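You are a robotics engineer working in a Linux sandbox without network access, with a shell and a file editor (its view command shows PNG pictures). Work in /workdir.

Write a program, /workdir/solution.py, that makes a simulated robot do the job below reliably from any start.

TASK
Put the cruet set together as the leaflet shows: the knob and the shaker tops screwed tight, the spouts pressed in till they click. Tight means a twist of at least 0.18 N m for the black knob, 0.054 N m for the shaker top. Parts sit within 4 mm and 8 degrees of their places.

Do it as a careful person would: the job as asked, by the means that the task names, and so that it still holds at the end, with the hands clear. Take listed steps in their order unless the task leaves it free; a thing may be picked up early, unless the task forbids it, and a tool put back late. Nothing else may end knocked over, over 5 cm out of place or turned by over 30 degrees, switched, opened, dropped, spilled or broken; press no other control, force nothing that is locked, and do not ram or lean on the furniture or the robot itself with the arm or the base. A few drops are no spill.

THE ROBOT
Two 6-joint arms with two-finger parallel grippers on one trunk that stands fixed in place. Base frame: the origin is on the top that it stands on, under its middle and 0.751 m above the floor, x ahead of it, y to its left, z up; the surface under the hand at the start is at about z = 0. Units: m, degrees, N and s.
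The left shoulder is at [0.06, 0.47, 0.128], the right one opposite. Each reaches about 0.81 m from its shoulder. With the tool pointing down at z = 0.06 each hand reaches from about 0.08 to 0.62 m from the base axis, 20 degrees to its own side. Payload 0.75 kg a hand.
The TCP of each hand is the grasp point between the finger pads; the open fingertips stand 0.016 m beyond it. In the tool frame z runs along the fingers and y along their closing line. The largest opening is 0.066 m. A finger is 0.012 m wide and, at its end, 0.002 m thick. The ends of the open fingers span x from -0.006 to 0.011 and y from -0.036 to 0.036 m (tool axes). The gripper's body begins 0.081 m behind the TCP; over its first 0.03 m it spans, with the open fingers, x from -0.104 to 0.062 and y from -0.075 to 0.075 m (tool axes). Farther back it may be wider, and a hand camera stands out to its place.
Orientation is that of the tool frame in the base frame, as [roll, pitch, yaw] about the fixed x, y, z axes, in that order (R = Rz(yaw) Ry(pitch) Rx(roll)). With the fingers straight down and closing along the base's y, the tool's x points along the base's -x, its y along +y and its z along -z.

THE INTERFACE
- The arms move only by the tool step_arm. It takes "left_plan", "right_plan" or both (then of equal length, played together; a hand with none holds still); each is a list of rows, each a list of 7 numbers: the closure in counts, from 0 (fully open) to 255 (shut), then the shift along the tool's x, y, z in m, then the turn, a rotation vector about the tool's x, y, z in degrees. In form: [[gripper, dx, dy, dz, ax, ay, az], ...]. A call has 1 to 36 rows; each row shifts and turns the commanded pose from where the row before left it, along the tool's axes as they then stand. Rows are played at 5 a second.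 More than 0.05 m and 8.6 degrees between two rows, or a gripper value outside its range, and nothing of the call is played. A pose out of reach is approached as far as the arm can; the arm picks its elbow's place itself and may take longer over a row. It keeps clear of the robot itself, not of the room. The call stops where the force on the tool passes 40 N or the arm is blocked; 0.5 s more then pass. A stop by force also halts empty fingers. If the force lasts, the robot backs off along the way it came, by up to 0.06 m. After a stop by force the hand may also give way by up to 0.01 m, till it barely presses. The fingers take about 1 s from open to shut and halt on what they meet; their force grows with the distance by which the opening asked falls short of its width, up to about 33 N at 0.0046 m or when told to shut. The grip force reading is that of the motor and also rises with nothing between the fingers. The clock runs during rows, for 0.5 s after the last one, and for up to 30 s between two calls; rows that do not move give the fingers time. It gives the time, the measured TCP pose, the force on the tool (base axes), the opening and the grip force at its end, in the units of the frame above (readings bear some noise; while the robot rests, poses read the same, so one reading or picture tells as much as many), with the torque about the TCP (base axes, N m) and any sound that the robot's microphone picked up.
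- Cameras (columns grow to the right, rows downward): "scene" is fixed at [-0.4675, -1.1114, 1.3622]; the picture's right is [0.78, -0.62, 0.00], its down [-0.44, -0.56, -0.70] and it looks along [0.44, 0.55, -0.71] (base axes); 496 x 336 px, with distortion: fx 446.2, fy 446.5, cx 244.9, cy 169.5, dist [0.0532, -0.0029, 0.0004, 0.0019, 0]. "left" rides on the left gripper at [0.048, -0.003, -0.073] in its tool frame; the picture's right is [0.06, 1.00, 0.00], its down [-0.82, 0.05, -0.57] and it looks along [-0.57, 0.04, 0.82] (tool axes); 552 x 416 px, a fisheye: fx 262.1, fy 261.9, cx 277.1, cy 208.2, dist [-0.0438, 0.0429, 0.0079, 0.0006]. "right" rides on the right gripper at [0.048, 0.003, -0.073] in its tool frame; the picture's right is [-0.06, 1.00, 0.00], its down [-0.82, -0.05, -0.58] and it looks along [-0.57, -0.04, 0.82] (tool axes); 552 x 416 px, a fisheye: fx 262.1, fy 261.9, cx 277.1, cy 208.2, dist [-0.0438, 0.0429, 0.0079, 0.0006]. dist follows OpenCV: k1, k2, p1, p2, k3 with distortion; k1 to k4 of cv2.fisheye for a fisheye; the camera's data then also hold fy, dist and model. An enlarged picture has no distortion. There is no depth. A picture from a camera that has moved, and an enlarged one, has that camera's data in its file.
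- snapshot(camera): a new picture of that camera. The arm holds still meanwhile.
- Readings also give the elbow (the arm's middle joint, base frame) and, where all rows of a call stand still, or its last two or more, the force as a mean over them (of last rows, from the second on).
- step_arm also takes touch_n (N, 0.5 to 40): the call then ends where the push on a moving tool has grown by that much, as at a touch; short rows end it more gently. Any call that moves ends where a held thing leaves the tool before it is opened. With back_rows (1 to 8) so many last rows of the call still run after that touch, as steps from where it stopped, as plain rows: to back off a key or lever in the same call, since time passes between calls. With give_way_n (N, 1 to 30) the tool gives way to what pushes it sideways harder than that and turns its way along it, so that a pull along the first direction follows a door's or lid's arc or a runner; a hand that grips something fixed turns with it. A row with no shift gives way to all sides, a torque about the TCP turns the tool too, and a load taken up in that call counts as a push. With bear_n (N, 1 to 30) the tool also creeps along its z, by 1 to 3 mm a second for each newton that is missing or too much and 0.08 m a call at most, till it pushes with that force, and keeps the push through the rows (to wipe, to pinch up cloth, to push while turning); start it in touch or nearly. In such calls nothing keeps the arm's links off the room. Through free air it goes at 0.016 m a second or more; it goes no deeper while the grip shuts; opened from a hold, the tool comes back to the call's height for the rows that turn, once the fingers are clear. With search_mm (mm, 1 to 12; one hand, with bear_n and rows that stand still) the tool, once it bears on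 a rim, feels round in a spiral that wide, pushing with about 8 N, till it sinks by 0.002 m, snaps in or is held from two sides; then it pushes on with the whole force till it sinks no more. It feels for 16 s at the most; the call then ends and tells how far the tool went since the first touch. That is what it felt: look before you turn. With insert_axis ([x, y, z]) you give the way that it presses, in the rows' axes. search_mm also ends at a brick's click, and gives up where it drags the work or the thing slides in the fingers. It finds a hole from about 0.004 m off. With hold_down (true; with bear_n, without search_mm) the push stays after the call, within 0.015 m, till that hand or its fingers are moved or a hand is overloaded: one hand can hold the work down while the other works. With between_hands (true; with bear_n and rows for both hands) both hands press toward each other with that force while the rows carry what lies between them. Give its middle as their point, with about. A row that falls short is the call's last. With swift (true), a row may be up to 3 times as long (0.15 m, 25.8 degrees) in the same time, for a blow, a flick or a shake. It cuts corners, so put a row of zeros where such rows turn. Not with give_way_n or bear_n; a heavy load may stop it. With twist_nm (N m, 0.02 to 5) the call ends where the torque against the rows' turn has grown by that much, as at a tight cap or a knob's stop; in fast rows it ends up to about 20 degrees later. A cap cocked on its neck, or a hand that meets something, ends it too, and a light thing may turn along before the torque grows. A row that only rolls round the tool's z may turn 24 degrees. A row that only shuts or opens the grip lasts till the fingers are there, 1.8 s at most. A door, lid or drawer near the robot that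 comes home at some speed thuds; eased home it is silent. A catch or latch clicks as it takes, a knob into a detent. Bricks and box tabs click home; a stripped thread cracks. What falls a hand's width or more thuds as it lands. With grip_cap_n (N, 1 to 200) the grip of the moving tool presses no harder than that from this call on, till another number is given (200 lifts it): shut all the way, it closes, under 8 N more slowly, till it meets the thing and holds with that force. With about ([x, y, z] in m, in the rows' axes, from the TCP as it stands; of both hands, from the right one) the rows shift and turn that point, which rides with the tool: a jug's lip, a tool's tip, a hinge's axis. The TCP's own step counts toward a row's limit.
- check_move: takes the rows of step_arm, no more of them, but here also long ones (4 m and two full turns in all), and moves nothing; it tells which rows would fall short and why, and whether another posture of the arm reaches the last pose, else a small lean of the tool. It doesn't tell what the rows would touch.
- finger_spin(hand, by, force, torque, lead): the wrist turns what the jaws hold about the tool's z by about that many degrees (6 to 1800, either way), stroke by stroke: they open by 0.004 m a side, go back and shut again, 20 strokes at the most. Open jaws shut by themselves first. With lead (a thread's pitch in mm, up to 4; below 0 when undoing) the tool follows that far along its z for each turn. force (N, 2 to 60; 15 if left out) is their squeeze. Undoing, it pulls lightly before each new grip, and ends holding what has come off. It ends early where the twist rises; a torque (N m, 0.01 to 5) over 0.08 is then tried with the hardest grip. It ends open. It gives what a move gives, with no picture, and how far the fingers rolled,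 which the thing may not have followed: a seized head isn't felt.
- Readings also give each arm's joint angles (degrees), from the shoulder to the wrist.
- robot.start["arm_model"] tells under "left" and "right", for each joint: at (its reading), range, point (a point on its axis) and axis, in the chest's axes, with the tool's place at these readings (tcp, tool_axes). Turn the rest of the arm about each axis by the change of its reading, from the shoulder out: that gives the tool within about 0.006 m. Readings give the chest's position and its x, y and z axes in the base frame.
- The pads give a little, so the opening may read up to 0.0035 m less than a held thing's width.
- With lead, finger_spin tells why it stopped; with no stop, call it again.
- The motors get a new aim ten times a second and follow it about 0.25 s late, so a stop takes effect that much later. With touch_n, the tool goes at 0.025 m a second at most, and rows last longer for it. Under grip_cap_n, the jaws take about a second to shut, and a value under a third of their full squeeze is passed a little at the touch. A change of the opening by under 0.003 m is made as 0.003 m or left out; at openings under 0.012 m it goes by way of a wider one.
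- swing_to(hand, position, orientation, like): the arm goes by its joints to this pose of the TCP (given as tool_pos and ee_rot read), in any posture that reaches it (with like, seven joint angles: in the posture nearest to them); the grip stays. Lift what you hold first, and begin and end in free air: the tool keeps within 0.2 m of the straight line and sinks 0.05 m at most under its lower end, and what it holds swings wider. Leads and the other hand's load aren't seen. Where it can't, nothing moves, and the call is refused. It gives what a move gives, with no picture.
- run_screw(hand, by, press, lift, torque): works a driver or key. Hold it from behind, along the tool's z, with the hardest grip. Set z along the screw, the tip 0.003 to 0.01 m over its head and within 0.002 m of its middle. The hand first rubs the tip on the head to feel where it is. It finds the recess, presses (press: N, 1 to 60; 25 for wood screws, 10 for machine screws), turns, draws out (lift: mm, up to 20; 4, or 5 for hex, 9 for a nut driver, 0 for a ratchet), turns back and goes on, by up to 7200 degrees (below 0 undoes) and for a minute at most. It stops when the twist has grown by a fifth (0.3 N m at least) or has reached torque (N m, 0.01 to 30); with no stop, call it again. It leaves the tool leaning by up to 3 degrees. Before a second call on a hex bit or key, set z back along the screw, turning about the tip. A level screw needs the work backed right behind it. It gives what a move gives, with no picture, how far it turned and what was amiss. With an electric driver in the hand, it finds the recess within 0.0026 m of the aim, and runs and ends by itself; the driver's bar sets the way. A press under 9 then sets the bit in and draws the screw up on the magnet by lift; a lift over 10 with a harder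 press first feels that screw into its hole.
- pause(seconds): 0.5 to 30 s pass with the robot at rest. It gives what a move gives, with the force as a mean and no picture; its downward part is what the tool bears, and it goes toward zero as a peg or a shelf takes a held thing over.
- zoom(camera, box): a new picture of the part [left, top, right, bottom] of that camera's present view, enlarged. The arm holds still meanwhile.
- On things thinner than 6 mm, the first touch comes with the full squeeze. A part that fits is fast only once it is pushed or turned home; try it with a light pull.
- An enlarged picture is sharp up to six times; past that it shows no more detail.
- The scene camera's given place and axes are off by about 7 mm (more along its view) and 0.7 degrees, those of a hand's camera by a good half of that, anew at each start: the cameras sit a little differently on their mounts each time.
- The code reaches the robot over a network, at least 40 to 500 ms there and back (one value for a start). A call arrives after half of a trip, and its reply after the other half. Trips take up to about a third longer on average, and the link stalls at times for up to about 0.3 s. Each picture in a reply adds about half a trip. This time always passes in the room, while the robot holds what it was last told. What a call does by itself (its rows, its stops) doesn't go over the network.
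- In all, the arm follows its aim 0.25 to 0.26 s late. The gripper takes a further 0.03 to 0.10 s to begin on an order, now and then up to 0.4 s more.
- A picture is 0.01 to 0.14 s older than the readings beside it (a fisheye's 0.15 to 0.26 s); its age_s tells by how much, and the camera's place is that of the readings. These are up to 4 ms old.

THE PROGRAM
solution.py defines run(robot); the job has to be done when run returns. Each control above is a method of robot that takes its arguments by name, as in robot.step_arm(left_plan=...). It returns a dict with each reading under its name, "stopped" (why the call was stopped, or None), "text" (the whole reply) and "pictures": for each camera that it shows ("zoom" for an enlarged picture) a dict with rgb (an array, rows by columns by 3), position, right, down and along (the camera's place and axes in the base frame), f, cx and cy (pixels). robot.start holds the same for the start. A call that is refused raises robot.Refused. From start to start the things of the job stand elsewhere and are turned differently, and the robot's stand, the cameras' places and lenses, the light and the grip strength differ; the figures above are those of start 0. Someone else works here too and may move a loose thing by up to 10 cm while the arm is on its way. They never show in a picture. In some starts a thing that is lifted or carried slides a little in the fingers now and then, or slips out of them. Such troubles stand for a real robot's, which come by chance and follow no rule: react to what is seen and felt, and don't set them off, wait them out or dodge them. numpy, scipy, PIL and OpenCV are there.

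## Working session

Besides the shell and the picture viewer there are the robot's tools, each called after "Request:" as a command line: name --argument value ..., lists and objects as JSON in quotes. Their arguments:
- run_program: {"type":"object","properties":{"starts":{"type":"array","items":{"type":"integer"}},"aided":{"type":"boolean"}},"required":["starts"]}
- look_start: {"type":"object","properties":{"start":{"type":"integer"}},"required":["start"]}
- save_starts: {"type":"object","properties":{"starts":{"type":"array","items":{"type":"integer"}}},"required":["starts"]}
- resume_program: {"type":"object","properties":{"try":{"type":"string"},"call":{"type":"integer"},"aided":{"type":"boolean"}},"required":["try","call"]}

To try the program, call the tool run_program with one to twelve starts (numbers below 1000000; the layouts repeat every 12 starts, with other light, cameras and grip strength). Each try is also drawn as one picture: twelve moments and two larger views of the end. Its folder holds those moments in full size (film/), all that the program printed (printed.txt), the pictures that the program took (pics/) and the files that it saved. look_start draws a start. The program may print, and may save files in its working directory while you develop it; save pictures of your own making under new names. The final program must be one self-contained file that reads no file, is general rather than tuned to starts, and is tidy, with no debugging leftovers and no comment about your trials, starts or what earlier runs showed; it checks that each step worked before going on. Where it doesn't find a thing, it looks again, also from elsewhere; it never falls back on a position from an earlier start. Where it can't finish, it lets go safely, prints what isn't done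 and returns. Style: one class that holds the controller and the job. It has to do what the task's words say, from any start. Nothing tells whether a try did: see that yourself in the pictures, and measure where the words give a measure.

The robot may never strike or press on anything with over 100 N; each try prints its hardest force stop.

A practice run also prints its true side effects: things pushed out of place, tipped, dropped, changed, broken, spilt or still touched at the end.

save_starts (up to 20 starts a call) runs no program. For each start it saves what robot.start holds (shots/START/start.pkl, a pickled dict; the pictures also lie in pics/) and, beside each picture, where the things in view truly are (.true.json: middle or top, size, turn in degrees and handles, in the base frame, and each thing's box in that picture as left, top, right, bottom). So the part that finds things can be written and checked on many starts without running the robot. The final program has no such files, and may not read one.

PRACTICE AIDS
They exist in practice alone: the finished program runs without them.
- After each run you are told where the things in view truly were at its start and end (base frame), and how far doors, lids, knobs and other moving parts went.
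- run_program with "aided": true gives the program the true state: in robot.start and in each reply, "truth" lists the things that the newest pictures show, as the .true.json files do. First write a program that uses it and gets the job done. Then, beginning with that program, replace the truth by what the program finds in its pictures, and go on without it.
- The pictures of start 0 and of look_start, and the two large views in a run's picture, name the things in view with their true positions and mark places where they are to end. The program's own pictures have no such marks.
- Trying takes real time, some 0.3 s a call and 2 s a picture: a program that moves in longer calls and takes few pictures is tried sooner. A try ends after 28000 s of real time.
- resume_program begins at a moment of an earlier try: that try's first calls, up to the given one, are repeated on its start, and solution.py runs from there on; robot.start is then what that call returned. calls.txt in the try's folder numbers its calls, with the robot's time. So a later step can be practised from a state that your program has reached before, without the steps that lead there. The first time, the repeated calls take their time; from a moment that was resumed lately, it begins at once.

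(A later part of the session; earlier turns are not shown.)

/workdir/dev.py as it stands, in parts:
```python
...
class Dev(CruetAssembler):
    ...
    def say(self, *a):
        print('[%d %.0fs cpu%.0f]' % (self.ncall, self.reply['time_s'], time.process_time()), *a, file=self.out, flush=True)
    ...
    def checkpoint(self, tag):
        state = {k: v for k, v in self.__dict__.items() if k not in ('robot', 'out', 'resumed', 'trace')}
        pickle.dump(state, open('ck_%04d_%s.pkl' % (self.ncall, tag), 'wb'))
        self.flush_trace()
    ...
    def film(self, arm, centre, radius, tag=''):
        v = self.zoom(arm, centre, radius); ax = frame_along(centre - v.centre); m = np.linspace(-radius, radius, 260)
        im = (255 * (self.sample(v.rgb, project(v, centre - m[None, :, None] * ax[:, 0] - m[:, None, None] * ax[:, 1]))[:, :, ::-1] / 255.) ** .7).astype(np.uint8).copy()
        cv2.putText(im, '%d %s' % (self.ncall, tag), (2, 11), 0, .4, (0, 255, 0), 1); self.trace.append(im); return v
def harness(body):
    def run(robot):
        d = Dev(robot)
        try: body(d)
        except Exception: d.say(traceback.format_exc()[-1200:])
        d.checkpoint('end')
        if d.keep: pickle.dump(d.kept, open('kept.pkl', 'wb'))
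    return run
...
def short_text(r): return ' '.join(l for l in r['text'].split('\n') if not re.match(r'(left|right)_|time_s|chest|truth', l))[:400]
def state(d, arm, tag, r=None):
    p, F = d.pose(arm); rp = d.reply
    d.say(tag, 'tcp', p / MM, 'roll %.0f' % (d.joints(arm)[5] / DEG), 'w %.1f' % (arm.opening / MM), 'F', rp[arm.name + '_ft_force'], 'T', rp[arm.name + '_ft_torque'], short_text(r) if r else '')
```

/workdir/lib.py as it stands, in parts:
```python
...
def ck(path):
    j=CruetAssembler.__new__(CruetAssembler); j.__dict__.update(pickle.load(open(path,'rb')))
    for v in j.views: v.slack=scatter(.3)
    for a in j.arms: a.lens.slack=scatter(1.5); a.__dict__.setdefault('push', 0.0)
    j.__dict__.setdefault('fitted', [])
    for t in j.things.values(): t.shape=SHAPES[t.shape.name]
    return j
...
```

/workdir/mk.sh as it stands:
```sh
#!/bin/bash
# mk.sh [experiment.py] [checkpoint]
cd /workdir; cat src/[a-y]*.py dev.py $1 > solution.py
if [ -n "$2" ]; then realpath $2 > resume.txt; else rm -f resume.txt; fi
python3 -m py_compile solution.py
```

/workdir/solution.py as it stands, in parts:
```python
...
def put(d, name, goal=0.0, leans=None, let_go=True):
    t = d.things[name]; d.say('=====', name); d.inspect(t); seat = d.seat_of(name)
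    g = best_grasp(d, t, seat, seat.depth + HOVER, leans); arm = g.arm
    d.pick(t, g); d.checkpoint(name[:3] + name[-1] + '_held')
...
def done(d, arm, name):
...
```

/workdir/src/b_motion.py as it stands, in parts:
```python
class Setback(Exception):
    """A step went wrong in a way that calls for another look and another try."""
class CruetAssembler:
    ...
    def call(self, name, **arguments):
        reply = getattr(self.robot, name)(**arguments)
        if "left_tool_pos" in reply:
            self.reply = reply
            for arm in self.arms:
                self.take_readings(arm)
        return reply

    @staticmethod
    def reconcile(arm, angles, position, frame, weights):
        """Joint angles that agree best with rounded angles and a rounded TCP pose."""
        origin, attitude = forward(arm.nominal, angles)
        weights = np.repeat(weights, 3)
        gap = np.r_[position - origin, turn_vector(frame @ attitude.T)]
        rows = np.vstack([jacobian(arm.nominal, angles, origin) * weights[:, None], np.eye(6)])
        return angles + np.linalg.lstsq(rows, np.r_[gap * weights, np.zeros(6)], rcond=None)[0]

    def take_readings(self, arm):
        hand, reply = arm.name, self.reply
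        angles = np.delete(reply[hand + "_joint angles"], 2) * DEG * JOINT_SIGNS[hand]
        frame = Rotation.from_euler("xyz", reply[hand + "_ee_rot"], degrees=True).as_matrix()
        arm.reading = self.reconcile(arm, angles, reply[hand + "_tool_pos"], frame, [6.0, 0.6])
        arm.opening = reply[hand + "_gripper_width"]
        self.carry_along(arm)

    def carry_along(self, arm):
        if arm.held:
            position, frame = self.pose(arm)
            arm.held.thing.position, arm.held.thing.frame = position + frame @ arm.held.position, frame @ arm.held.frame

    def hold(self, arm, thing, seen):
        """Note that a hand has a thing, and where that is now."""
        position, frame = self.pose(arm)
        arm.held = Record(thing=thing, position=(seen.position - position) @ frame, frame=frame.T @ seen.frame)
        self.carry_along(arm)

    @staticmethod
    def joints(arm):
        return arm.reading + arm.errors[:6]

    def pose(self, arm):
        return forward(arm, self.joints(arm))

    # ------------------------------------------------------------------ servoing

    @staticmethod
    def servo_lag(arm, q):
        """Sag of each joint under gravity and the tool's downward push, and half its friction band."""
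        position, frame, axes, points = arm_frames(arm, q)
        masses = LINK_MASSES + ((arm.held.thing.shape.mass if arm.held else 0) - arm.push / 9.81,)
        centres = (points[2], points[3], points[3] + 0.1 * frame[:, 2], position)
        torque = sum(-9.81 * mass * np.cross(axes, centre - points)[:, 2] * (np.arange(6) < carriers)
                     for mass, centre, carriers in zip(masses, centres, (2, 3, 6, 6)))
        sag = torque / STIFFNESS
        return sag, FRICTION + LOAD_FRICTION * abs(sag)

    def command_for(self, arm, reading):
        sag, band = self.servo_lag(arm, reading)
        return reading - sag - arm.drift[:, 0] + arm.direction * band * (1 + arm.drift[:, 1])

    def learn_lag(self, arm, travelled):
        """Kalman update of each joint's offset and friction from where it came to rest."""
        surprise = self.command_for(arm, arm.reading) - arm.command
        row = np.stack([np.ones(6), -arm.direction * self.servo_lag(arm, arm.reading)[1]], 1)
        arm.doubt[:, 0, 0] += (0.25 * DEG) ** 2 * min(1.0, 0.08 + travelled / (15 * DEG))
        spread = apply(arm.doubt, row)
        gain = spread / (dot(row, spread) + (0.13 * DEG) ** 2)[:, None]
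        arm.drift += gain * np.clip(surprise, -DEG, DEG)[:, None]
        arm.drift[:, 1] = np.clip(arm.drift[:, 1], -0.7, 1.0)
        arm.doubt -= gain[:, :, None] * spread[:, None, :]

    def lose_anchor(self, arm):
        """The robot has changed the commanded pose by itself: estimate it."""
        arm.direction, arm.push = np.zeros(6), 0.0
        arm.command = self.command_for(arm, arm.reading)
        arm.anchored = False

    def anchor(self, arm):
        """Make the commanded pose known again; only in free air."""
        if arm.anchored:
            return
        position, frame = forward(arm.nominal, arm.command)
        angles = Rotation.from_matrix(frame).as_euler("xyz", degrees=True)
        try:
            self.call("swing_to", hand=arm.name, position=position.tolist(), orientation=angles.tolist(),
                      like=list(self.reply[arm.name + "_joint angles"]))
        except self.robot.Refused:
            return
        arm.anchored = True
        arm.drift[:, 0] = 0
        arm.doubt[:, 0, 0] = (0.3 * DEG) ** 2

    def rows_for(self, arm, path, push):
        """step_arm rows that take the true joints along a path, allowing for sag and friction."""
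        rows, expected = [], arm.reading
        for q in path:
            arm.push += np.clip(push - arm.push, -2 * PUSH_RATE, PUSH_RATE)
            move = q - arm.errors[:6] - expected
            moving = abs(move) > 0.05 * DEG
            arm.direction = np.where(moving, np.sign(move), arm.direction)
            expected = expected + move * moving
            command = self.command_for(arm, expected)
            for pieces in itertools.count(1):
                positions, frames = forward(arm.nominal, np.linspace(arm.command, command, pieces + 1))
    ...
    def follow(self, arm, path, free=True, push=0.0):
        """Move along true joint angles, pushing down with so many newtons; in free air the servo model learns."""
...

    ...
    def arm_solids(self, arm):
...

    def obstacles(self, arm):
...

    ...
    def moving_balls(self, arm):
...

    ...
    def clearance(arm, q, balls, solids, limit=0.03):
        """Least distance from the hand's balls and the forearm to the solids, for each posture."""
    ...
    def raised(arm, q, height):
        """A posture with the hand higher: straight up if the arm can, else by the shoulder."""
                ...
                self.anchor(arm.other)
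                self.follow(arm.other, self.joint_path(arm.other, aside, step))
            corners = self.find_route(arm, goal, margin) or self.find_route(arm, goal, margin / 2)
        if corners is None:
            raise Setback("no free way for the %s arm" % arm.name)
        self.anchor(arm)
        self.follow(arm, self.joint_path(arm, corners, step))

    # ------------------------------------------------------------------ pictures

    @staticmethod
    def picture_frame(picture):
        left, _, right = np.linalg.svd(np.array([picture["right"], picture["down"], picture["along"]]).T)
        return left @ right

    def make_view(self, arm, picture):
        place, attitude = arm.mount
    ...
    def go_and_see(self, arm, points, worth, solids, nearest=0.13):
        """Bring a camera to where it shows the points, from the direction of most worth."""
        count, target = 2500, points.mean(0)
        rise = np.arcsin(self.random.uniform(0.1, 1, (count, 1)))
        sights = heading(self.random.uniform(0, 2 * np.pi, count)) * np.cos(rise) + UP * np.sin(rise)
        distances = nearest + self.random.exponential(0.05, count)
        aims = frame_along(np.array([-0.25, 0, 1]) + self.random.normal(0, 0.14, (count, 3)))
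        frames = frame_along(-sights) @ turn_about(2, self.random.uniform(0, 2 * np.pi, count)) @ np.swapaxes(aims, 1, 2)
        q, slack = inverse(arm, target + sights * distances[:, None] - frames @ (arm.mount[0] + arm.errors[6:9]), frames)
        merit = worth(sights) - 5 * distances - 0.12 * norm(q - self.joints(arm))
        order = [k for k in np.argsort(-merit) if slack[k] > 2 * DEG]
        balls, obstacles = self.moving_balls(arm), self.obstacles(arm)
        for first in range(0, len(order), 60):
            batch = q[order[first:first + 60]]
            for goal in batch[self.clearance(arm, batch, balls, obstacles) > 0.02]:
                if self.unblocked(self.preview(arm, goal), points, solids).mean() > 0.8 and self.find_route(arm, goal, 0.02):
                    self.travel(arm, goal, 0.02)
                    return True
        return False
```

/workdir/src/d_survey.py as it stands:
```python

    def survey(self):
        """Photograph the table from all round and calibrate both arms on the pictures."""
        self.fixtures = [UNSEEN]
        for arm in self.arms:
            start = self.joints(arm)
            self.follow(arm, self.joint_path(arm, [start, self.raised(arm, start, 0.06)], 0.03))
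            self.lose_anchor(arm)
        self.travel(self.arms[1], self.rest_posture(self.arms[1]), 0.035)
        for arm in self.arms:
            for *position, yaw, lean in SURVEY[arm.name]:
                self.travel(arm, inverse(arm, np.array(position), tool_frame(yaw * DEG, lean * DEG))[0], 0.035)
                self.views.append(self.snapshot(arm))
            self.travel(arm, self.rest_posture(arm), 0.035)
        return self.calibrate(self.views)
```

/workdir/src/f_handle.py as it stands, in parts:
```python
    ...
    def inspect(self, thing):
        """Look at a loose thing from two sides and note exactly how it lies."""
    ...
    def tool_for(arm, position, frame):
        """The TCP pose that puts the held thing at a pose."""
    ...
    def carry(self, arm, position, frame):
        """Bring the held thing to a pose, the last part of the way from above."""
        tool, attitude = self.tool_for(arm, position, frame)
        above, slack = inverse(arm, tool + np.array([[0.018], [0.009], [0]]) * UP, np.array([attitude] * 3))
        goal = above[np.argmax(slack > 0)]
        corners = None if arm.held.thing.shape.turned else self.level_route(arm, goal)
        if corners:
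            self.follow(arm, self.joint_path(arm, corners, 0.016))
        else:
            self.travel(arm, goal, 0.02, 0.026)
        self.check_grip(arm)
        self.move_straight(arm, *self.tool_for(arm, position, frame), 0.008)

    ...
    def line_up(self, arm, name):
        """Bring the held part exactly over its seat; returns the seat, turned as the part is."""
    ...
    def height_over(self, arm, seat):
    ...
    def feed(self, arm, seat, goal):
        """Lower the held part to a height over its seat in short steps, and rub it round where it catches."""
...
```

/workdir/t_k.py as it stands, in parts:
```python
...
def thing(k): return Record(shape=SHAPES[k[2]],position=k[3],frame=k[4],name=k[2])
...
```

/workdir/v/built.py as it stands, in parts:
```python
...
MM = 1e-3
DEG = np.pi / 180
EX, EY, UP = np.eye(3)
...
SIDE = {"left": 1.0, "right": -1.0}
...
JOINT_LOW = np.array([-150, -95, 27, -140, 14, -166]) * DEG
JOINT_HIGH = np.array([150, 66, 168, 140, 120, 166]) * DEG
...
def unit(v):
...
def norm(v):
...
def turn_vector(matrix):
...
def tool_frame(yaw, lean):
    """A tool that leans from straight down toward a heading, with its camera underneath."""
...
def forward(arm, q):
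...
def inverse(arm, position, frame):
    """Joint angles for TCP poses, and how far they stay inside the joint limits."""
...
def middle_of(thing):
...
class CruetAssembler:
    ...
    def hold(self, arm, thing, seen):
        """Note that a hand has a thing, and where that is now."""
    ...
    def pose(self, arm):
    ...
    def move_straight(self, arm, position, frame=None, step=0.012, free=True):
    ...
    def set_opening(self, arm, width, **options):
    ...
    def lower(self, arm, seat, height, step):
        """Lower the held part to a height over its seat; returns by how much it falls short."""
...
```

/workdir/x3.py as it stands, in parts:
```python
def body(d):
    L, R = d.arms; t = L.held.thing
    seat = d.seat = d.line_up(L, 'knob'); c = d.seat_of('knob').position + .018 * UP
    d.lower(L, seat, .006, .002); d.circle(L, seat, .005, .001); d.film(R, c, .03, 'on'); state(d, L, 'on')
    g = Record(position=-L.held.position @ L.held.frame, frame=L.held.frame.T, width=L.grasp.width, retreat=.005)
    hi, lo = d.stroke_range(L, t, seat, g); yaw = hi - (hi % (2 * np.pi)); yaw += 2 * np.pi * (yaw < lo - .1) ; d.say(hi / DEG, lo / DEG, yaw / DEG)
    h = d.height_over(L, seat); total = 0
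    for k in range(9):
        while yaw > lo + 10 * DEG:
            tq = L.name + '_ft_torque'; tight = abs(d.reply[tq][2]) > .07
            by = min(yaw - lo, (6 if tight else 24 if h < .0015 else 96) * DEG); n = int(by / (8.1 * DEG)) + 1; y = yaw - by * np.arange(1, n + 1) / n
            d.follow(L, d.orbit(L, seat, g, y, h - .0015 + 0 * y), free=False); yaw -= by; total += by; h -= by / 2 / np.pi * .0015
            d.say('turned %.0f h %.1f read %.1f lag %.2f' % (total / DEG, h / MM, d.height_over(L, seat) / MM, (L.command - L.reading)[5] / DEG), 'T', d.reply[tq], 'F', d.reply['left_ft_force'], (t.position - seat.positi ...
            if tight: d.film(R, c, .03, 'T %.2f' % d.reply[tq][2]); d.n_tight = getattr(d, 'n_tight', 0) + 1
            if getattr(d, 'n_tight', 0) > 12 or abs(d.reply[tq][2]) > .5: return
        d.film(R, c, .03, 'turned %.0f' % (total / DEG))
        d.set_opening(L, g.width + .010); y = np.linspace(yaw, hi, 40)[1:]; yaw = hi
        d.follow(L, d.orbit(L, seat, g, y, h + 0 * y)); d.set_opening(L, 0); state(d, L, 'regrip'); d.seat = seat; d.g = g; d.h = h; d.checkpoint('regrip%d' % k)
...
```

```bash
cd /workdir && python3 - <<'E'
p='src/b_motion.py'; s=open(p).read()
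a=s.index('    @staticmethod\n    def joint_path'); b=s.index('    # ------------------------------------------------------------------ pictures')
new='''    @staticmethod
    def paced(arm, postures, steps):
        """Postures for rows along a dense path: no longer than the steps there, and easing in and out."""
        positions, frames = forward(arm, postures)
        turned = norm(turn_vector(np.swapaxes(frames[:-1], 1, 2) @ frames[1:]))
        effort = np.maximum.reduce([norm(np.diff(positions, axis=0)), turned * 0.25,
                                    abs(np.diff(postures, axis=0)).max(1) * 0.2])
        way = np.r_[0, np.cumsum(effort / steps + 1e-9)]
        speeds = np.r_[0.5, np.ones(int(way[-1])), 0.6, 0.25]
        marks = np.cumsum(speeds) / speeds.sum() * way[-1]
        return np.stack([np.interp(marks, way, column) for column in postures.T], 1)

    def joint_path(self, arm, corners, step):
        """Evenly spaced postures along straight joint moves."""
        legs = [np.linspace(a, b, 30, endpoint=False) for a, b in zip(corners, corners[1:])]
        return self.paced(arm, np.vstack(legs + [corners[-1]]), step)

    @staticmethod
    def shifted(arm, q, shift):
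        """A posture with the hand shifted: straight if the arm can, else raised by the shoulder."""
        position, frame = forward(arm, q)
        moved, slack = inverse(arm, position + shift, frame)
        if slack > 0 and abs(moved - q).max() < 70 * DEG:
            return moved
        reach = max(norm((position - arm.shoulder)[:2]), 0.25)
        return np.maximum(q - np.eye(6)[1] * norm(shift) / reach, JOINT_LOW)

    def route_choices(self, arm, start, goal, plain):
        """Corners of ways between two postures: first plain ones over the top, then random ones."""
        for up, down in sorted(itertools.product((0, 0.05, 0.11, 0.19), repeat=2), key=sum) * plain:
            yield [start, self.shifted(arm, start, up * UP), self.shifted(arm, goal, down * UP), goal]
        backs = -forward(arm, np.array([start, goal]))[1][:, :, 2]
        for _ in range(100):
            ways = unit(UP + backs * self.random.uniform(0, 1.5, (2, 1)) + self.random.normal(0, 0.35, (2, 3)))
            out, down = ways * self.random.uniform(0.02, 0.15, (2, 1))
            middle = start + self.random.uniform(0.2, 0.8, 6) * (goal - start) + self.random.normal(0, 12 * DEG, 6)
            middle = np.clip(self.shifted(arm, middle, self.random.uniform(0.05, 0.25) * UP), JOINT_LOW, JOINT_HIGH)
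            yield [start, self.shifted(arm, start, out), middle, self.shifted(arm, goal, down), goal]

    def find_route(self, arm, goal, margin, plain=True):
        """The first way to a posture that keeps the margin, else the roomiest; its room is 1 at the margin and 0 at the least."""
        start, balls, solids = self.joints(arm), self.moving_balls(arm), self.obstacles(arm)
        ends = self.clearance(arm, np.array([start, goal]), balls, solids, margin) - 1.5 * MM
        tips, best = forward(arm, np.array([start, goal]))[0], Record(room=-np.inf)
        for corners in self.route_choices(arm, start, goal, plain):
            path = self.joint_path(arm, corners, 0.01)
            away = np.maximum(norm(forward(arm, path)[0][:, None] - tips), 0.1 * norm(path[:, None] - [start, goal]))
            least = np.minimum((ends + 0.04 * away).min(1), 0.006)
            wanted = np.minimum((ends + 0.15 * away).min(1), margin - 1e-6)
            room = ((self.clearance(arm, path, balls, solids, margin) - least) / (wanted - least + 1e-5)).min()
            if room > best.room:
                best = Record(room=room, corners=corners)
            if room >= 1:
                break
        return best

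    def drive(self, arm, corners, step):
        """Follow a way through free air, more slowly where it is narrow."""
        path = np.vstack([corners[0], self.joint_path(arm, corners, 0.005)])
        gaps = self.clearance(arm, path, self.moving_balls(arm), self.obstacles(arm))
        steps = np.clip(1.3 * ndimage.minimum_filter1d(gaps, 7), 0.007, step)
        self.anchor(arm)
        self.follow(arm, self.paced(arm, path, ndimage.uniform_filter1d(steps, 5)[1:]))

    @staticmethod
    def rest_posture(arm):
        side = SIDE[arm.name]
        return inverse(arm, np.array([0.3, 0.42 * side, 0.3]), tool_frame(-0.7 * side, 0.15))[0]

    def travel(self, arm, goal, margin=0.025, step=0.033):
        """Go to a posture round all that is known, moving the other arm away if need be."""
        for plain in (True, False, False):
            route, other = self.find_route(arm, goal, margin, plain), arm.other
            crowded = self.clearance(arm, self.joint_path(arm, route.corners, 0.02), self.moving_balls(arm), self.arm_solids(other))
            if crowded.min() < 0.02 or route.room < 0.7:
                aside = self.find_route(other, self.rest_posture(other), margin)
                if aside.room > 0 and norm(self.joints(other) - aside.corners[-1]) > 5 * DEG and not other.push:
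                    self.drive(other, aside.corners, step)
                    route = self.find_route(arm, goal, margin, plain)
            if route.room > 0:
                try:
                    return self.drive(arm, route.corners, step)
                except Setback:
                    if self.reply["stopped"]:
                        raise
        raise Setback("no free way for the %s arm" % arm.name)

'''
s=s[:a]+new+s[b:]
s=s.replace("and self.find_route(arm, goal, 0.02):","and self.find_route(arm, goal, 0.02).room > 0.5:")
open(p,'w').write(s)
p='src/d_survey.py'; s=open(p).read()
s=s.replace("self.raised(arm, start, 0.06)","self.shifted(arm, start, 0.06 * UP)")
open(p,'w').write(s)
p='src/f_handle.py'; s=open(p).read()
s=s.replace("self.follow(arm, self.joint_path(arm, corners, 0.016))","self.drive(arm, corners, 0.018)")
open(p,'w').write(s)
p='x4.py'; s=open(p).read()
s=s[:s.index('def body')]
open('xl.py','w').write(s+'''
def sp(d): d.say('spouts', [(t['centre'], t['yaw'], t['tilt']) for t in d.truth.get('pouring spout', [])])
''')
E
sed -i 's/dev.py \$1/dev.py xl.py $1/' mk.sh
cat > x4.py <<'E'
def body(d):
    L, R = d.arms
    seat = d.line_up(R, 'vinegar'); d.feed(R, seat, 0); done(d, R, 'vinegar')
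    for n in ('spout 1', 'spout 2'):
        d.inspect(d.things[n]); sp(d); d.call('pause', seconds=5); d.film(R, middle_of(d.things[n]), .04); sp(d)
    d.checkpoint('spouts_seen')
    arm, seat = put(d, 'spout 1', .008, let_go=False); d.seat = seat; d.checkpoint('spout_on')
    c = seat.position + .015 * UP
    for f in (4, 8, 12, 16, 20, 24, 28):
        q = inverse(arm, *d.tool_for(arm, seat.position + d.height_over(arm, seat) * UP, seat.frame))[0]
        d.follow(arm, [q] * 3, free=False, push=f); d.say('push', f, 'h %.1f' % (d.height_over(arm, seat) / MM), (arm.held.thing.position - seat.position)[:2] / MM, d.reply[arm.name + '_ft_force']); d.film(arm.other, c, .035, 'push %d' % f)
run = harness(body)
E
./mk.sh x4.py runs/023_start0/ck_0357_vinr_held.pkl
```

```text
(no output)
```

Request:
resume_program --try "023_start0" --call 357 --aided true

```text
start 0: the program ran to its end; ended at 763 s after 68 calls; force stops 0; side effects: cruet oil is still touched; cruet spout0 is still touched; picture: runs/024_start0/film.png
truly, at the start (base frame, m): cruet stand middle [0.282, 0.007, 0.091], turned -92.0 degrees; holed rack middle [0.376, 0.29, 0.036], turned -90.0 degrees; wooden stem middle [0.274, 0.39, 0.058], turned -90.0 degrees; white collar middle [0.269, 0.325, 0.015], turned -90.0 degrees; oil bottle middle [0.419, -0.165, 0.064], turned 56.0 degrees; vinegar bottle middle [0.437, -0.453, 0.022], turned -177.0 degrees; salt caster middle [0.339, -0.18, 0.044], turned -75.0 degrees; pepper caster middle [0.324, -0.256, 0.044], turned 153.0 degrees; sugar caster middle [0.12, -0.344, 0.018], turned -87.0 degrees; mustard pot middle [0.49, -0.246, 0.018], turned -88.0 degrees; blue liner middle [0.257, 0.211, 0.037], turned 113.0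 degrees; mustard lid middle [0.205, 0.168, 0.018], turned -93.0 degrees; mustard dipper middle [0.219, -0.34, 0.05], turned -90.0 degrees; black knob middle [0.269, 0.26, 0.027], turned -90.0 degrees; pouring spout middle [0.285, -0.339, 0.022], turned -114.0 degrees; pouring spout middle [0.251, -0.241, 0.022], turned 102.0 degrees
truly, at the end (base frame, m): cruet stand middle [0.26, 0.011, 0.091], turned -95.0 degrees; holed rack middle [0.26, 0.01, 0.04], turned -95.0 degrees; wooden stem middle [0.272, 0.009, 0.113], turned 153.0 degrees; white collar middle [0.272, 0.009, 0.166], turned -79.0 degrees; oil bottle middle [0.298, 0.076, 0.068], turned -5.0 degrees; vinegar bottle middle [0.289, -0.064, 0.068], turned -151.0 degrees; salt caster middle [0.339, -0.18, 0.044], turned -75.0 degrees; pepper caster middle [0.324, -0.256, 0.044], turned 153.0 degrees; mustard pot middle [0.49, -0.246, 0.018], turned -88.0 degrees; mustard lid middle [0.205, 0.168, 0.018], turned -93.0 degrees; mustard dipper middle [0.219, -0.34, 0.05], turned -90.0 degrees; black knob middle [0.272, 0.009, 0.188], turned -134.0 degrees; pouring spout middle [0.298, 0.076, 0.135], turned -141.0 degrees; pouring spout middle [0.258, -0.24, 0.022], turned 15.0 degrees; shaker top middle [0.209, 0.39, 0.019], turned -90.0 degrees; shaker top middle [0.14, 0.273, 0.009], turned 124.0 degrees
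```

```bash
cd /workdir && cat runs/024_start0/out.txt | cut -c1-220; ls runs/024_start0
```

```text
[360 643s cpu1]    check_grip vinegar sup 0.76 n 57 d [0.29 0.12 0.  ] rot [ 0.12 -0.43 -0.  ] sh [0.] sd [0.49 0.41 0.58]
[362 645s cpu1]    register rack sup 0.00 n 0 d [0. 0. 0.] rot [0. 0. 0.] sh [0.] sd [0.01 0.01 0.01]
[365 650s cpu2]    register rack sup 0.72 n 72 d [ 0.  0. -0.] rot [0. 0. 0.] sh [3.5] sd [0.01 0.01 0.01]
[365 650s cpu2]    sight_in vinegar sup 0.71 n 84 d [-2.92 -2.02  0.88] rot [ 0.43  0.55 -0.  ] sh [0.1 0.3] sd [0.68 0.87 0.52]
[369 660s cpu3]    register rack sup 0.74 n 62 d [ 0.  0. -0.] rot [-0.  0.  0.] sh [1.5] sd [0.01 0.01 0.01]
[369 660s cpu3]    sight_in vinegar sup 0.74 n 153 d [-1.78 -0.68  1.48] rot [ 0.01  0.94 -0.01] sh [0.3 1.6 0.5 0.6] sd [0.27 0.33 0.19]
[370 662s cpu3]   steer 1 [-0.16  0.01 -0.3 ]
[371 663s cpu3]   lower to 26.7 short -0.6 off [ 0.53 -0.39] F [0.6, 0.3, -0.8]
[372 665s cpu3]   lower to 17.0 short -0.2 off [-0.03  0.79] F [-0.3, 0.1, 0.0]
[373 666s cpu3]   lower to 7.8 short -1.6 off [ 0.62 -0.98] F [-0.7, -1.3, -0.7]
[374 668s cpu3]   lower to -2.5 short 3.6 off [ 2.32 -0.42] F [-4.4, -4.6, 10.6]
[382 693s cpu5]    inspect spout merit 0.54 sup 0.79 tint 0.52 d [-10.6    2.06  -1.56] tilt 91.7
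[382 693s cpu5] spouts [([0.278, -0.336, 0.022], 159.0, 91), ([0.258, -0.24, 0.022], 15.0, 92)]
[384 699s cpu5] spouts [([0.278, -0.336, 0.022], 159.0, 91), ([0.258, -0.24, 0.022], 15.0, 92)]
[388 706s cpu7]    inspect spout merit 0.52 sup 0.78 tint 0.46 d [ 3.37  0.66 -1.27] tilt 91.7
[388 706s cpu7] spouts [([0.278, -0.336, 0.022], 159.0, 91), ([0.258, -0.24, 0.022], 15.0, 92)]
[390 712s cpu7] spouts [([0.278, -0.336, 0.022], 159.0, 91), ([0.258, -0.24, 0.022], 15.0, 92)]
[390 712s cpu7] ===== spout 1
[394 722s cpu8]    inspect spout merit 0.57 sup 0.80 tint 0.55 d [ 0.16  0.5  -1.5 ] tilt 91.4
[394 722s cpu8] pick spout 1 right lean -75 h 18 touch 11 merit 2.07 z [ 0.11  0.26 -0.96]
[397 728s cpu9]    pick spout sup 0.60 n 86 d [ 0.23  0.64 -0.56] rot [ 0.06 -0.01 -0.44] sh [0.1] sd [0.41 0.58 0.69]
[398 729s cpu9]   steer 1 [ 0.55 -0.19  0.29]
[399 730s cpu9]   steer 1 [ 0.77 -0.19  0.24]
[402 734s cpu9]    check_grip spout sup 0.61 n 67 d [-0.21  0.27 -0.33] rot [ 0.13 -0.06  0.08] sh [0.1] sd [0.43 0.58 0.67]
[402 734s cpu9]   width 23.7 force 19.8
[405 743s cpu9]    check_grip spout sup 0.70 n 69 d [-0.13  0.16  0.02] rot [-0.35  0.04  0.  ] sh [0.1] sd [0.66 0.36 0.59]
[407 745s cpu9]    register oil sup 0.75 n 34 d [-0. -0. -0.] rot [-0. -0. -0.] sh [1.9] sd [0.01 0.01 0.01]
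[407 745s cpu9]    sight_in spout sup 0.70 n 52 d [ 1.04 -0.04  1.52] rot [-0.39 -0.27  0.  ] sh [0.1] sd [1.03 0.33 1.15]
[409 749s cpu10]    register oil sup 0.78 n 47 d [ 0.  0. -0.] rot [0. 0. 0.] sh [2.] sd [0.01 0.01 0.01]
[409 749s cpu10]    sight_in spout sup 0.70 n 115 d [ 0.46 -0.17  2.48] rot [-0.52  0.04  0.  ] sh [0.6 0.4] sd [0.22 0.26 0.37]
[410 750s cpu10]   steer 1 [ 0.22 -0.09 -0.46]
[411 752s cpu10]   lower to 6.5 short 1.4 off [0.34 0.23] F [0.0, 0.2, 1.2]
[412 753s cpu10] push 4 h 1.6 [-0.99 -1.56] [1.1, 3.4, 2.8]
[414 755s cpu10] push 8 h 1.4 [-0.27 -1.01] [0.2, -0.3, 8.0]
[416 756s cpu10] push 12 h 1.4 [-0.15 -0.93] [-0.9, -3.5, 13.3]
[418 758s cpu10] push 16 h 1.3 [-0.07 -0.9 ] [-0.2, -2.3, 17.6]
[420 760s cpu10] push 20 h 0.4 [ 0.12 -0.55] [0.3, 2.8, 19.8]
[422 761s cpu10] push 24 h -0.1 [ 0.26 -0.53] [1.6, 0.5, 25.1]
[424 763s cpu10] push 28 h -0.4 [ 0.26 -0.6 ] [1.3, 1.4, 29.1]
calls.txt
ck_0376_vinr_done.pkl
ck_0390_spouts_seen.pkl
ck_0402_spo1_held.pkl
ck_0411_spout_on.pkl
ck_0425_end.pkl
film
film.png
kept.pkl
out.txt
pics
printed.txt
solution.py
trace0.jpg
trace1.jpg
```

View /workdir/runs/024_start0/trace1.jpg

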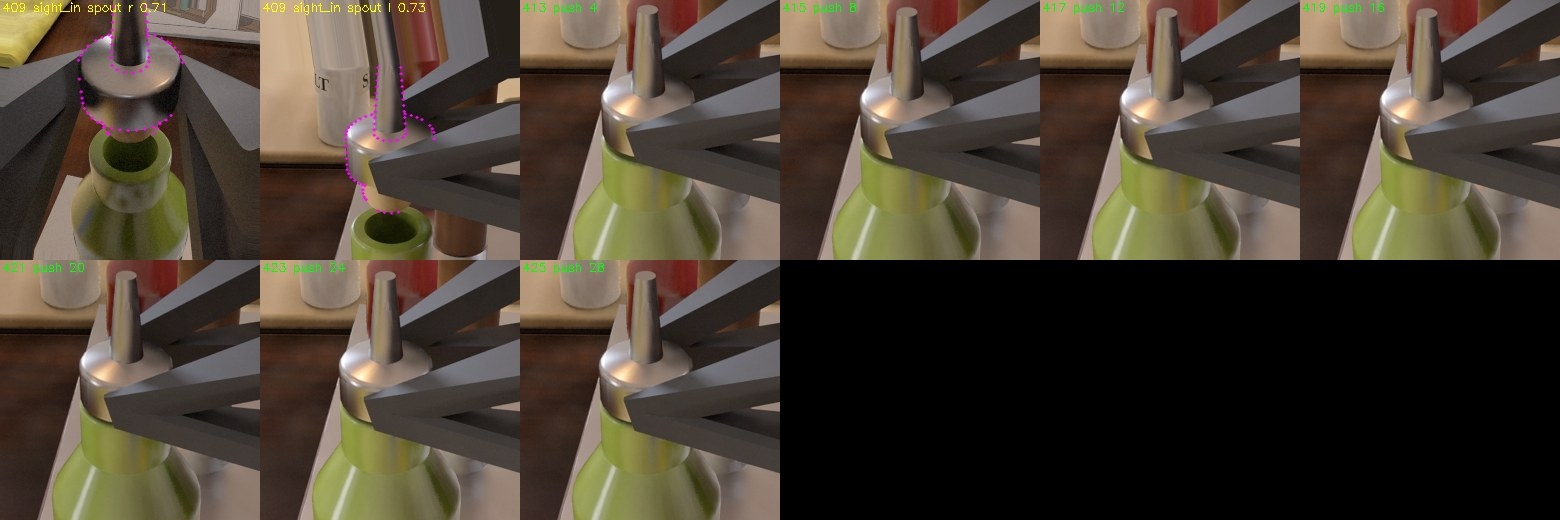

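```bash
cd /workdir && sed -n '408,425p' runs/024_start0/calls.txt; cat runs/024_start0/printed.txt | head; grep -il "click" -r runs/024_start0 | head; python3 - <<'E'
from lib import *
j=ck('runs/024_start0/ck_0425_end.pkl'); print(j.reply['text'][:1500]); print(list(j.reply))
E
```

```text
408 748.9 s step_arm
409 749.0 s zoom
410 750.2 s step_arm
411 751.6 s step_arm
412 753.1 s step_arm
413 753.2 s zoom
414 754.8 s step_arm
415 754.9 s zoom
416 756.4 s step_arm
417 756.5 s zoom
418 758.0 s step_arm
419 758.1 s zoom
420 759.6 s step_arm
421 759.7 s zoom
422 761.2 s step_arm
423 761.4 s zoom
424 762.9 s step_arm
425 763.0 s zoom
runs/024_start0/solution.py
time_s: 762.9
left_tool_pos: [0.3169, 0.198, 0.2042]
left_ee_rot: [-124.7, -7.3, 175.1]
left_ft_force: [-0.6, 0.2, 1.6]
left_mean force: [0.53, 0.29, 1.0]
left_ft_torque: [-0.02, 0.05, -0.09]
left_gripper_width: 0.052
left_finger_force: 0.0
left_joint angles: [21.0, -5.8, 0.0, 118.5, 60.4, 68.7, -4.7]
left_elbow: [0.0872, 0.4602, 0.433]
right_tool_pos: [0.2824, 0.0801, 0.1216]
right_ee_rot: [-178.4, -75.7, 4.1]
right_ft_force: [1.3, 1.4, 29.1]
right_mean force: [1.19, 1.56, 28.51]
right_ft_torque: [0.11, -0.39, 0.08]
right_gripper_width: 0.0239
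right_finger_force: 20.7
right_joint angles: [86.8, 46.1, 0.0, 67.9, -80.3, 76.2, -68.0]
right_elbow: [0.0739, -0.2129, 0.293]
right joints allow a turn about the tool's z of: [240.0, -100.0]
chest position: [0.0, 0.0, 0.1279]
chest axes: [[1.0, 0.0, 0.0003], [0.0, 1.0, 0.0001], [-0.0003, -0.0001, 1.0]]
['stopped', 'text', 'time_s', 'left_tool_pos', 'left_ee_rot', 'left_ft_force', 'left_mean force', 'left_ft_torque', 'left_gripper_width', 'left_finger_force', 'left_joint angles', 'left_elbow', 'right_tool_pos', 'right_ee_rot', 'right_ft_force', 'right_mean force', 'right_ft_torque', 'right_gripper_width', 'right_finger_force', 'right_joint angles', 'right_elbow', "right joints allow a turn about the tool's z of", 'chest position', 'chest axes', 'truth', 'pictures']
```

```bash
cd /workdir && cat > x4.py <<'E'
def body(d):
    L, R = d.arms; arm = R; seat = d.seat
    c = seat.position + .015 * UP
    def T(): return [(t['centre'], t['foot_top_z']) for n in ('pouring spout', 'oil bottle') for t in d.truth.get(n, []) if abs(t['centre'][1] - .076) < .02][-2:]
    def push(f):
        q = inverse(arm, *d.tool_for(arm, seat.position + d.height_over(arm, seat) * UP, seat.frame))[0]
        d.follow(arm, [q] * 3, free=False, push=f); txt = short_text(d.reply); d.say('push', f, 'h %.1f' % (d.height_over(arm, seat) / MM), (arm.held.thing.position - seat.position)[:2] / MM, d.reply[arm.name + '_ft_force'], txt[:200], T())
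    def pull():
        push(0); push(0); d.lower(arm, seat, .008, .003); d.film(arm.other, c, .035, 'pull'); d.say(short_text(d.reply)[:100], T()); d.lower(arm, seat, .000, .003)
    push(4); push(8); pull()
    for f in (6, 12, 14, 16, 18, 20, 22, 24, 28, 32): push(f)
    push(15); pull()
run = harness(body)
E
./mk.sh x4.py runs/024_start0/ck_0411_spout_on.pkl
```

```text
(no output)
```

Request:
resume_program --try "024_start0" --call 411 --aided true

```text
start 0: the program ran to its end; ended at 782 s after 23 calls; force stops 0; side effects: cruet oil is still touched; cruet spout0 is still touched; picture: runs/025_start0/film.png
truly, at the start (base frame, m): cruet stand middle [0.282, 0.007, 0.091], turned -92.0 degrees; holed rack middle [0.376, 0.29, 0.036], turned -90.0 degrees; wooden stem middle [0.274, 0.39, 0.058], turned -90.0 degrees; white collar middle [0.269, 0.325, 0.015], turned -90.0 degrees; oil bottle middle [0.419, -0.165, 0.064], turned 56.0 degrees; vinegar bottle middle [0.437, -0.453, 0.022], turned -177.0 degrees; salt caster middle [0.339, -0.18, 0.044], turned -75.0 degrees; pepper caster middle [0.324, -0.256, 0.044], turned 153.0 degrees; sugar caster middle [0.12, -0.344, 0.018], turned -87.0 degrees; mustard pot middle [0.49, -0.246, 0.018], turned -88.0 degrees; blue liner middle [0.257, 0.211, 0.037], turned 113.0 degrees; mustard lid middle [0.205, 0.168, 0.018], turned -93.0 degrees; mustard dipper middle [0.219, -0.34, 0.05], turned -90.0 degrees; black knob middle [0.269, 0.26, 0.027], turned -90.0 degrees; pouring spout middle [0.285, -0.339, 0.022], turned -114.0 degrees; pouring spout middle [0.251, -0.241, 0.022], turned 102.0 degrees
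truly, at the end (base frame, m): cruet stand middle [0.26, 0.011, 0.091], turned -95.0 degrees; holed rack middle [0.26, 0.01, 0.04], turned -95.0 degrees; wooden stem middle [0.272, 0.009, 0.113], turned 153.0 degrees; white collar middle [0.272, 0.009, 0.166], turned -79.0 degrees; oil bottle middle [0.299, 0.076, 0.068], turned -3.0 degrees; vinegar bottle middle [0.289, -0.064, 0.068], turned -151.0 degrees; salt caster middle [0.339, -0.18, 0.044], turned -75.0 degrees; pepper caster middle [0.324, -0.256, 0.044], turned 153.0 degrees; sugar caster middle [0.12, -0.344, 0.018], turned -87.0 degrees; mustard pot middle [0.49, -0.246, 0.018], turned -88.0 degrees; blue liner middle [0.257, 0.211, 0.037], turned 114.0 degrees; mustard lid middle [0.205, 0.168, 0.018], turned -93.0 degrees; mustard dipper middle [0.219, -0.34, 0.05], turned -90.0 degrees; black knob middle [0.272, 0.009, 0.188], turned -134.0 degrees; pouring spout middle [0.298, 0.077, 0.137], turned -140.0 degrees; pouring spout middle [0.258, -0.24, 0.022], turned 15.0 degrees
```

```bash
cd /workdir && cat runs/025_start0/out.txt | cut -c1-320
```

```text
[412 753s cpu0] push 4 h 1.7 [-0.96 -1.52] [0.3, 1.3, 2.7] right joints allow a turn about the tool's z of: [240.0, -100.0] [([0.298, 0.075, 0.136], [0.112, 0.161]), ([0.298, 0.076, 0.068], [0.014, 0.123])]
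[413 754s cpu0] push 8 h 1.4 [-0.47 -1.01] [1.0, -0.3, 7.0] right joints allow a turn about the tool's z of: [240.0, -100.0] [([0.298, 0.076, 0.136], [0.112, 0.16]), ([0.298, 0.076, 0.068], [0.014, 0.122])]
[414 756s cpu1] push 0 h 1.7 [-0.44 -0.21] [0.8, -3.1, 1.2] right joints allow a turn about the tool's z of: [240.0, -100.0] [([0.298, 0.076, 0.136], [0.112, 0.161]), ([0.298, 0.077, 0.068], [0.014, 0.122])]
[415 757s cpu1] push 0 h 2.4 [-0.12 -0.2 ] [0.4, -2.7, 0.6] right joints allow a turn about the tool's z of: [240.0, -100.0] [([0.298, 0.076, 0.137], [0.113, 0.161]), ([0.298, 0.076, 0.068], [0.014, 0.122])]
[416 759s cpu1]   lower to 8.0 short -2.0 off [-0.3  -0.35] F [0.0, 0.8, -2.0]
[417 759s cpu1] right joints allow a turn about the tool's z of: [240.0, -100.0] [([0.298, 0.076, 0.141], [0.116, 0.165]), ([0.298, 0.076, 0.068], [0.014, 0.122])]
[418 760s cpu1]   lower to 0.0 short 2.0 off [-0.31  0.47] F [-0.1, -2.4, 2.3]
[419 762s cpu1] push 6 h 1.5 [ 0.01 -0.95] [0.5, 2.2, 7.2] right joints allow a turn about the tool's z of: [240.0, -100.0] [([0.298, 0.076, 0.136], [0.112, 0.16]), ([0.299, 0.076, 0.068], [0.014, 0.122])]
[420 763s cpu1] push 12 h 1.4 [-0.03 -0.35] [0.4, 1.4, 13.5] right joints allow a turn about the tool's z of: [240.0, -100.0] [([0.298, 0.076, 0.136], [0.112, 0.16]), ([0.299, 0.076, 0.068], [0.014, 0.122])]
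[421 765s cpu1] push 14 h 1.3 [ 0.03 -0.14] [0.6, 3.9, 16.3] right joints allow a turn about the tool's z of: [240.0, -100.0] [([0.298, 0.077, 0.136], [0.112, 0.16]), ([0.299, 0.076, 0.068], [0.014, 0.122])]
[422 766s cpu1] push 16 h 1.4 [ 0.32 -1.51] [0.2, 2.9, 18.3] right joints allow a turn about the tool's z of: [240.0, -100.0] [([0.298, 0.075, 0.136], [0.112, 0.16]), ([0.299, 0.076, 0.068], [0.014, 0.122])]
[423 767s cpu1] push 18 h 1.1 [ 0.15 -0.99] [0.4, -1.0, 19.6] right joints allow a turn about the tool's z of: [240.0, -100.0] [([0.298, 0.076, 0.136], [0.112, 0.16]), ([0.299, 0.076, 0.068], [0.014, 0.122])]
[424 769s cpu1] push 20 h 1.1 [ 0.19 -0.91] [0.2, 1.0, 21.3] right joints allow a turn about the tool's z of: [240.0, -100.0] [([0.298, 0.076, 0.136], [0.112, 0.16]), ([0.299, 0.076, 0.068], [0.014, 0.122])]
[425 770s cpu1] push 22 h 1.0 [ 0.13 -0.59] [-0.4, -2.4, 25.0] right joints allow a turn about the tool's z of: [240.0, -100.0] [([0.298, 0.077, 0.136], [0.112, 0.16]), ([0.299, 0.076, 0.068], [0.014, 0.122])]
[426 772s cpu1] push 24 h 0.9 [ 0.21 -0.84] [0.5, 4.7, 30.2] right joints allow a turn about the tool's z of: [240.0, -100.0] [([0.298, 0.077, 0.136], [0.112, 0.16]), ([0.299, 0.076, 0.068], [0.014, 0.122])]
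[427 773s cpu1] push 28 h 0.7 [ 0.33 -0.93] [0.7, 1.3, 34.4] right joints allow a turn about the tool's z of: [240.0, -100.0] [([0.298, 0.077, 0.136], [0.111, 0.16]), ([0.299, 0.076, 0.068], [0.014, 0.122])]
[428 775s cpu1] push 32 h 0.7 [ 0.34 -1.02] [0.9, 1.5, 39.6] right joints allow a turn about the tool's z of: [240.0, -100.0] [([0.298, 0.077, 0.136], [0.111, 0.16]), ([0.299, 0.076, 0.068], [0.014, 0.122])]
[429 776s cpu1] push 15 h 1.0 [-0.15 -0.86] [1.4, 1.9, 20.1] right joints allow a turn about the tool's z of: [240.0, -100.0] [([0.298, 0.076, 0.136], [0.112, 0.16]), ([0.298, 0.076, 0.068], [0.014, 0.122])]
[430 778s cpu1] push 0 h 1.6 [-0.36 -0.25] [-0.2, -2.8, 5.7] right joints allow a turn about the tool's z of: [240.0, -100.0] [([0.298, 0.076, 0.136], [0.112, 0.16]), ([0.298, 0.076, 0.068], [0.014, 0.122])]
[431 779s cpu1] push 0 h 2.1 [-0.37 -0.25] [0.8, -2.1, 1.1] right joints allow a turn about the tool's z of: [240.0, -100.0] [([0.298, 0.076, 0.137], [0.112, 0.161]), ([0.298, 0.076, 0.068], [0.014, 0.122])]
[432 780s cpu1]   lower to 8.0 short -0.6 off [-1.04  0.71] F [-0.1, 0.1, -1.8]
[433 780s cpu1] right joints allow a turn about the tool's z of: [240.0, -100.0] [([0.298, 0.077, 0.142], [0.118, 0.166]), ([0.298, 0.076, 0.068], [0.014, 0.122])]
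[434 782s cpu1]   lower to 0.0 short 1.7 off [-0.09  0.12] F [-0.2, -0.5, 1.6]
```

```bash
cd /workdir && cat > x4.py <<'E'
def body(d):
    L, R = d.arms; arm = R; seat = d.seat
    c = seat.position + .015 * UP
    def T(): return [(t['centre'], t['foot_top_z']) for n in ('pouring spout', 'oil bottle') for t in d.truth.get(n, []) if abs(t['centre'][1] - .076) < .02][-2:]
    def push(f):
        q = inverse(arm, *d.tool_for(arm, seat.position + d.height_over(arm, seat) * UP, seat.frame))[0]
        d.follow(arm, [q] * 3, free=False, push=f); txt = short_text(d.reply); d.say('push', f, 'h %.1f' % (d.height_over(arm, seat) / MM), (arm.held.thing.position - seat.position)[:2] / MM, d.reply[arm.name + '_ft_force'], txt[:200], T())
    def pull():
        push(0); push(0); d.lower(arm, seat, .008, .003); d.film(arm.other, c, .035, 'pull'); d.say(short_text(d.reply)[:100], T()); d.lower(arm, seat, .000, .003)
    d.lower(arm, seat, .001, .003); t = arm.held.thing; arm.held = None
    d.set_opening(arm, .033); p, F = d.pose(arm); d.move_straight(arm, p + .017 * UP, F, .006); d.set_opening(arm, 0); state(d, arm, 'nozzle'); d.hold(arm, t, t)
    d.film(arm.other, c, .035, 'nozzle')
    for f in (4, 8, 12, 14, 16, 18, 20, 22, 24, 28): push(f); d.film(arm.other, c, .035, 'push %d' % f) if f % 8 == 4 else 0
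    push(15); pull(); push(0); done(d, arm, 'spout 1')
run = harness(body)
E
./mk.sh x4.py runs/024_start0/ck_0411_spout_on.pkl
```

```text
(no output)
```

Request:
resume_program --try "024_start0" --call 411 --aided true

```text
start 0: the program ran to its end; ended at 785 s after 28 calls; force stops 0; side effects: none; picture: runs/026_start0/film.png
truly, at the start (base frame, m): cruet stand middle [0.282, 0.007, 0.091], turned -92.0 degrees; holed rack middle [0.376, 0.29, 0.036], turned -90.0 degrees; wooden stem middle [0.274, 0.39, 0.058], turned -90.0 degrees; white collar middle [0.269, 0.325, 0.015], turned -90.0 degrees; oil bottle middle [0.419, -0.165, 0.064], turned 56.0 degrees; vinegar bottle middle [0.437, -0.453, 0.022], turned -177.0 degrees; salt caster middle [0.339, -0.18, 0.044], turned -75.0 degrees; pepper caster middle [0.324, -0.256, 0.044], turned 153.0 degrees; sugar caster middle [0.12, -0.344, 0.018], turned -87.0 degrees; mustard pot middle [0.49, -0.246, 0.018], turned -88.0 degrees; blue liner middle [0.257, 0.211, 0.037], turned 113.0 degrees; mustard lid middle [0.205, 0.168, 0.018], turned -93.0 degrees; mustard dipper middle [0.219, -0.34, 0.05], turned -90.0 degrees; black knob middle [0.269, 0.26, 0.027], turned -90.0 degrees; pouring spout middle [0.285, -0.339, 0.022], turned -114.0 degrees; pouring spout middle [0.251, -0.241, 0.022], turned 102.0 degrees
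truly, at the end (base frame, m): cruet stand middle [0.26, 0.011, 0.091], turned -95.0 degrees; holed rack middle [0.26, 0.01, 0.04], turned -95.0 degrees; wooden stem middle [0.272, 0.009, 0.113], turned 153.0 degrees; white collar middle [0.272, 0.009, 0.166], turned -79.0 degrees; oil bottle middle [0.298, 0.078, 0.068], turned -5.0 degrees; vinegar bottle middle [0.289, -0.064, 0.068], turned -151.0 degrees; salt caster middle [0.339, -0.18, 0.044], turned -75.0 degrees; pepper caster middle [0.324, -0.256, 0.044], turned 153.0 degrees; mustard pot middle [0.49, -0.246, 0.018], turned -88.0 degrees; blue liner middle [0.257, 0.211, 0.037], turned 114.0 degrees; mustard lid middle [0.205, 0.168, 0.018], turned -93.0 degrees; mustard dipper middle [0.219, -0.34, 0.05], turned -90.0 degrees; black knob middle [0.272, 0.009, 0.188], turned -134.0 degrees; pouring spout middle [0.298, 0.078, 0.134], turned -139.0 degrees; pouring spout middle [0.258, -0.24, 0.022], turned 15.0 degrees; shaker top middle [0.209, 0.39, 0.019], turned -90.0 degrees
```

```bash
cd /workdir && cat $(ls -d runs/* | tail -1)/out.txt | sed "s/right joints allow a turn about the tool's z of: \[[^]]*\]//" | cut -c1-260
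```

```text
[412 753s cpu0]   lower to 1.0 short 1.6 off [-0.66 -0.31] F [-0.3, 0.7, 0.1]
[415 758s cpu0] nozzle tcp [283.22  75.13 144.91] roll -70 w 6.4 F [0.0, 1.5, 0.4] T [0.0, -0.02, 0.0] 
[417 759s cpu1] push 4 h 2.4 [-0.65 -0.91] [-0.1, -2.7, 3.9]  [([0.298, 0.076, 0.135], [0.111, 0.159]), ([0.298, 0.076, 0.068], [0.014, 0.122])]
[419 761s cpu1] push 8 h 2.2 [-0.45 -0.45] [-0.4, -2.1, 10.2]  [([0.299, 0.076, 0.135], [0.111, 0.159]), ([0.298, 0.076, 0.068], [0.014, 0.122])]
[420 762s cpu1] push 12 h 2.1 [-0.4  -0.08] [-0.5, 0.6, 13.4]  [([0.299, 0.077, 0.135], [0.111, 0.159]), ([0.298, 0.076, 0.068], [0.014, 0.122])]
[422 764s cpu1] push 14 h 2.0 [-0.36 -0.21] [1.0, 0.6, 14.1]  [([0.299, 0.077, 0.135], [0.111, 0.159]), ([0.298, 0.076, 0.068], [0.014, 0.122])]
[423 766s cpu1] SOUND ['heard: snap'] ['stopped', 'text', 'time_s', 'chest position', 'chest axes', 'heard', 'truth', 'pictures']
[423 766s cpu1] push 16 h 1.3 [-0.44 -0.6 ] [0.4, 0.7, 16.8]  heard: snap [([0.298, 0.076, 0.134], [0.11, 0.158]), ([0.298, 0.076, 0.068], [0.014, 0.122])]
[424 767s cpu1] push 18 h 1.3 [-0.44 -0.59] [1.1, 1.1, 18.7]  [([0.298, 0.076, 0.134], [0.11, 0.158]), ([0.298, 0.076, 0.068], [0.014, 0.122])]
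[425 768s cpu1] push 20 h 1.2 [-0.34 -0.71] [0.4, -0.1, 21.1]  [([0.298, 0.076, 0.134], [0.11, 0.158]), ([0.298, 0.076, 0.068], [0.014, 0.122])]
[427 770s cpu1] push 22 h -0.2 [-0.05 -0.83] [1.1, -0.6, 22.9]  [([0.298, 0.076, 0.134], [0.11, 0.158]), ([0.298, 0.076, 0.068], [0.014, 0.122])]
[428 771s cpu1] push 24 h -0.5 [-0.56 -0.87] [0.8, 5.0, 21.0]  [([0.298, 0.076, 0.134], [0.11, 0.158]), ([0.298, 0.076, 0.068], [0.014, 0.122])]
[429 773s cpu1] push 28 h -3.6 [-0.41 -0.99] [0.5, 2.9, 31.5]  [([0.298, 0.076, 0.134], [0.11, 0.158]), ([0.298, 0.076, 0.068], [0.014, 0.122])]
[431 774s cpu1] push 15 h -3.5 [-0.58 -0.75] [1.3, 2.7, 16.8]  [([0.298, 0.076, 0.134], [0.11, 0.158]), ([0.298, 0.076, 0.068], [0.014, 0.122])]
[432 776s cpu1] push 0 h -3.4 [-0.6  -0.57] [1.1, -0.1, 1.6]  [([0.299, 0.076, 0.134], [0.11, 0.158]), ([0.298, 0.076, 0.068], [0.014, 0.122])]
[433 777s cpu1] push 0 h -3.2 [-0.36 -0.51] [-0.1, -3.8, -0.1]  [([0.299, 0.076, 0.134], [0.11, 0.158]), ([0.299, 0.076, 0.068], [0.014, 0.122])]
[434 779s cpu1]   lower to 8.0 short -5.4 off [-0.09 -1.14] F [1.0, 0.9, -1.9]
[435 779s cpu1]  [([0.299, 0.076, 0.14], [0.116, 0.164]), ([0.299, 0.076, 0.074], [0.019, 0.128])]
[436 780s cpu1]   lower to 0.0 short -1.1 off [ 0.55 -0.45] F [-0.5, 0.3, 0.4]
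[437 782s cpu1] push 0 h -2.2 [ 0.07 -0.4 ] [0.4, -3.5, 0.6]  [([0.299, 0.077, 0.135], [0.111, 0.159]), ([0.299, 0.077, 0.069], [0.015, 0.124])]
```

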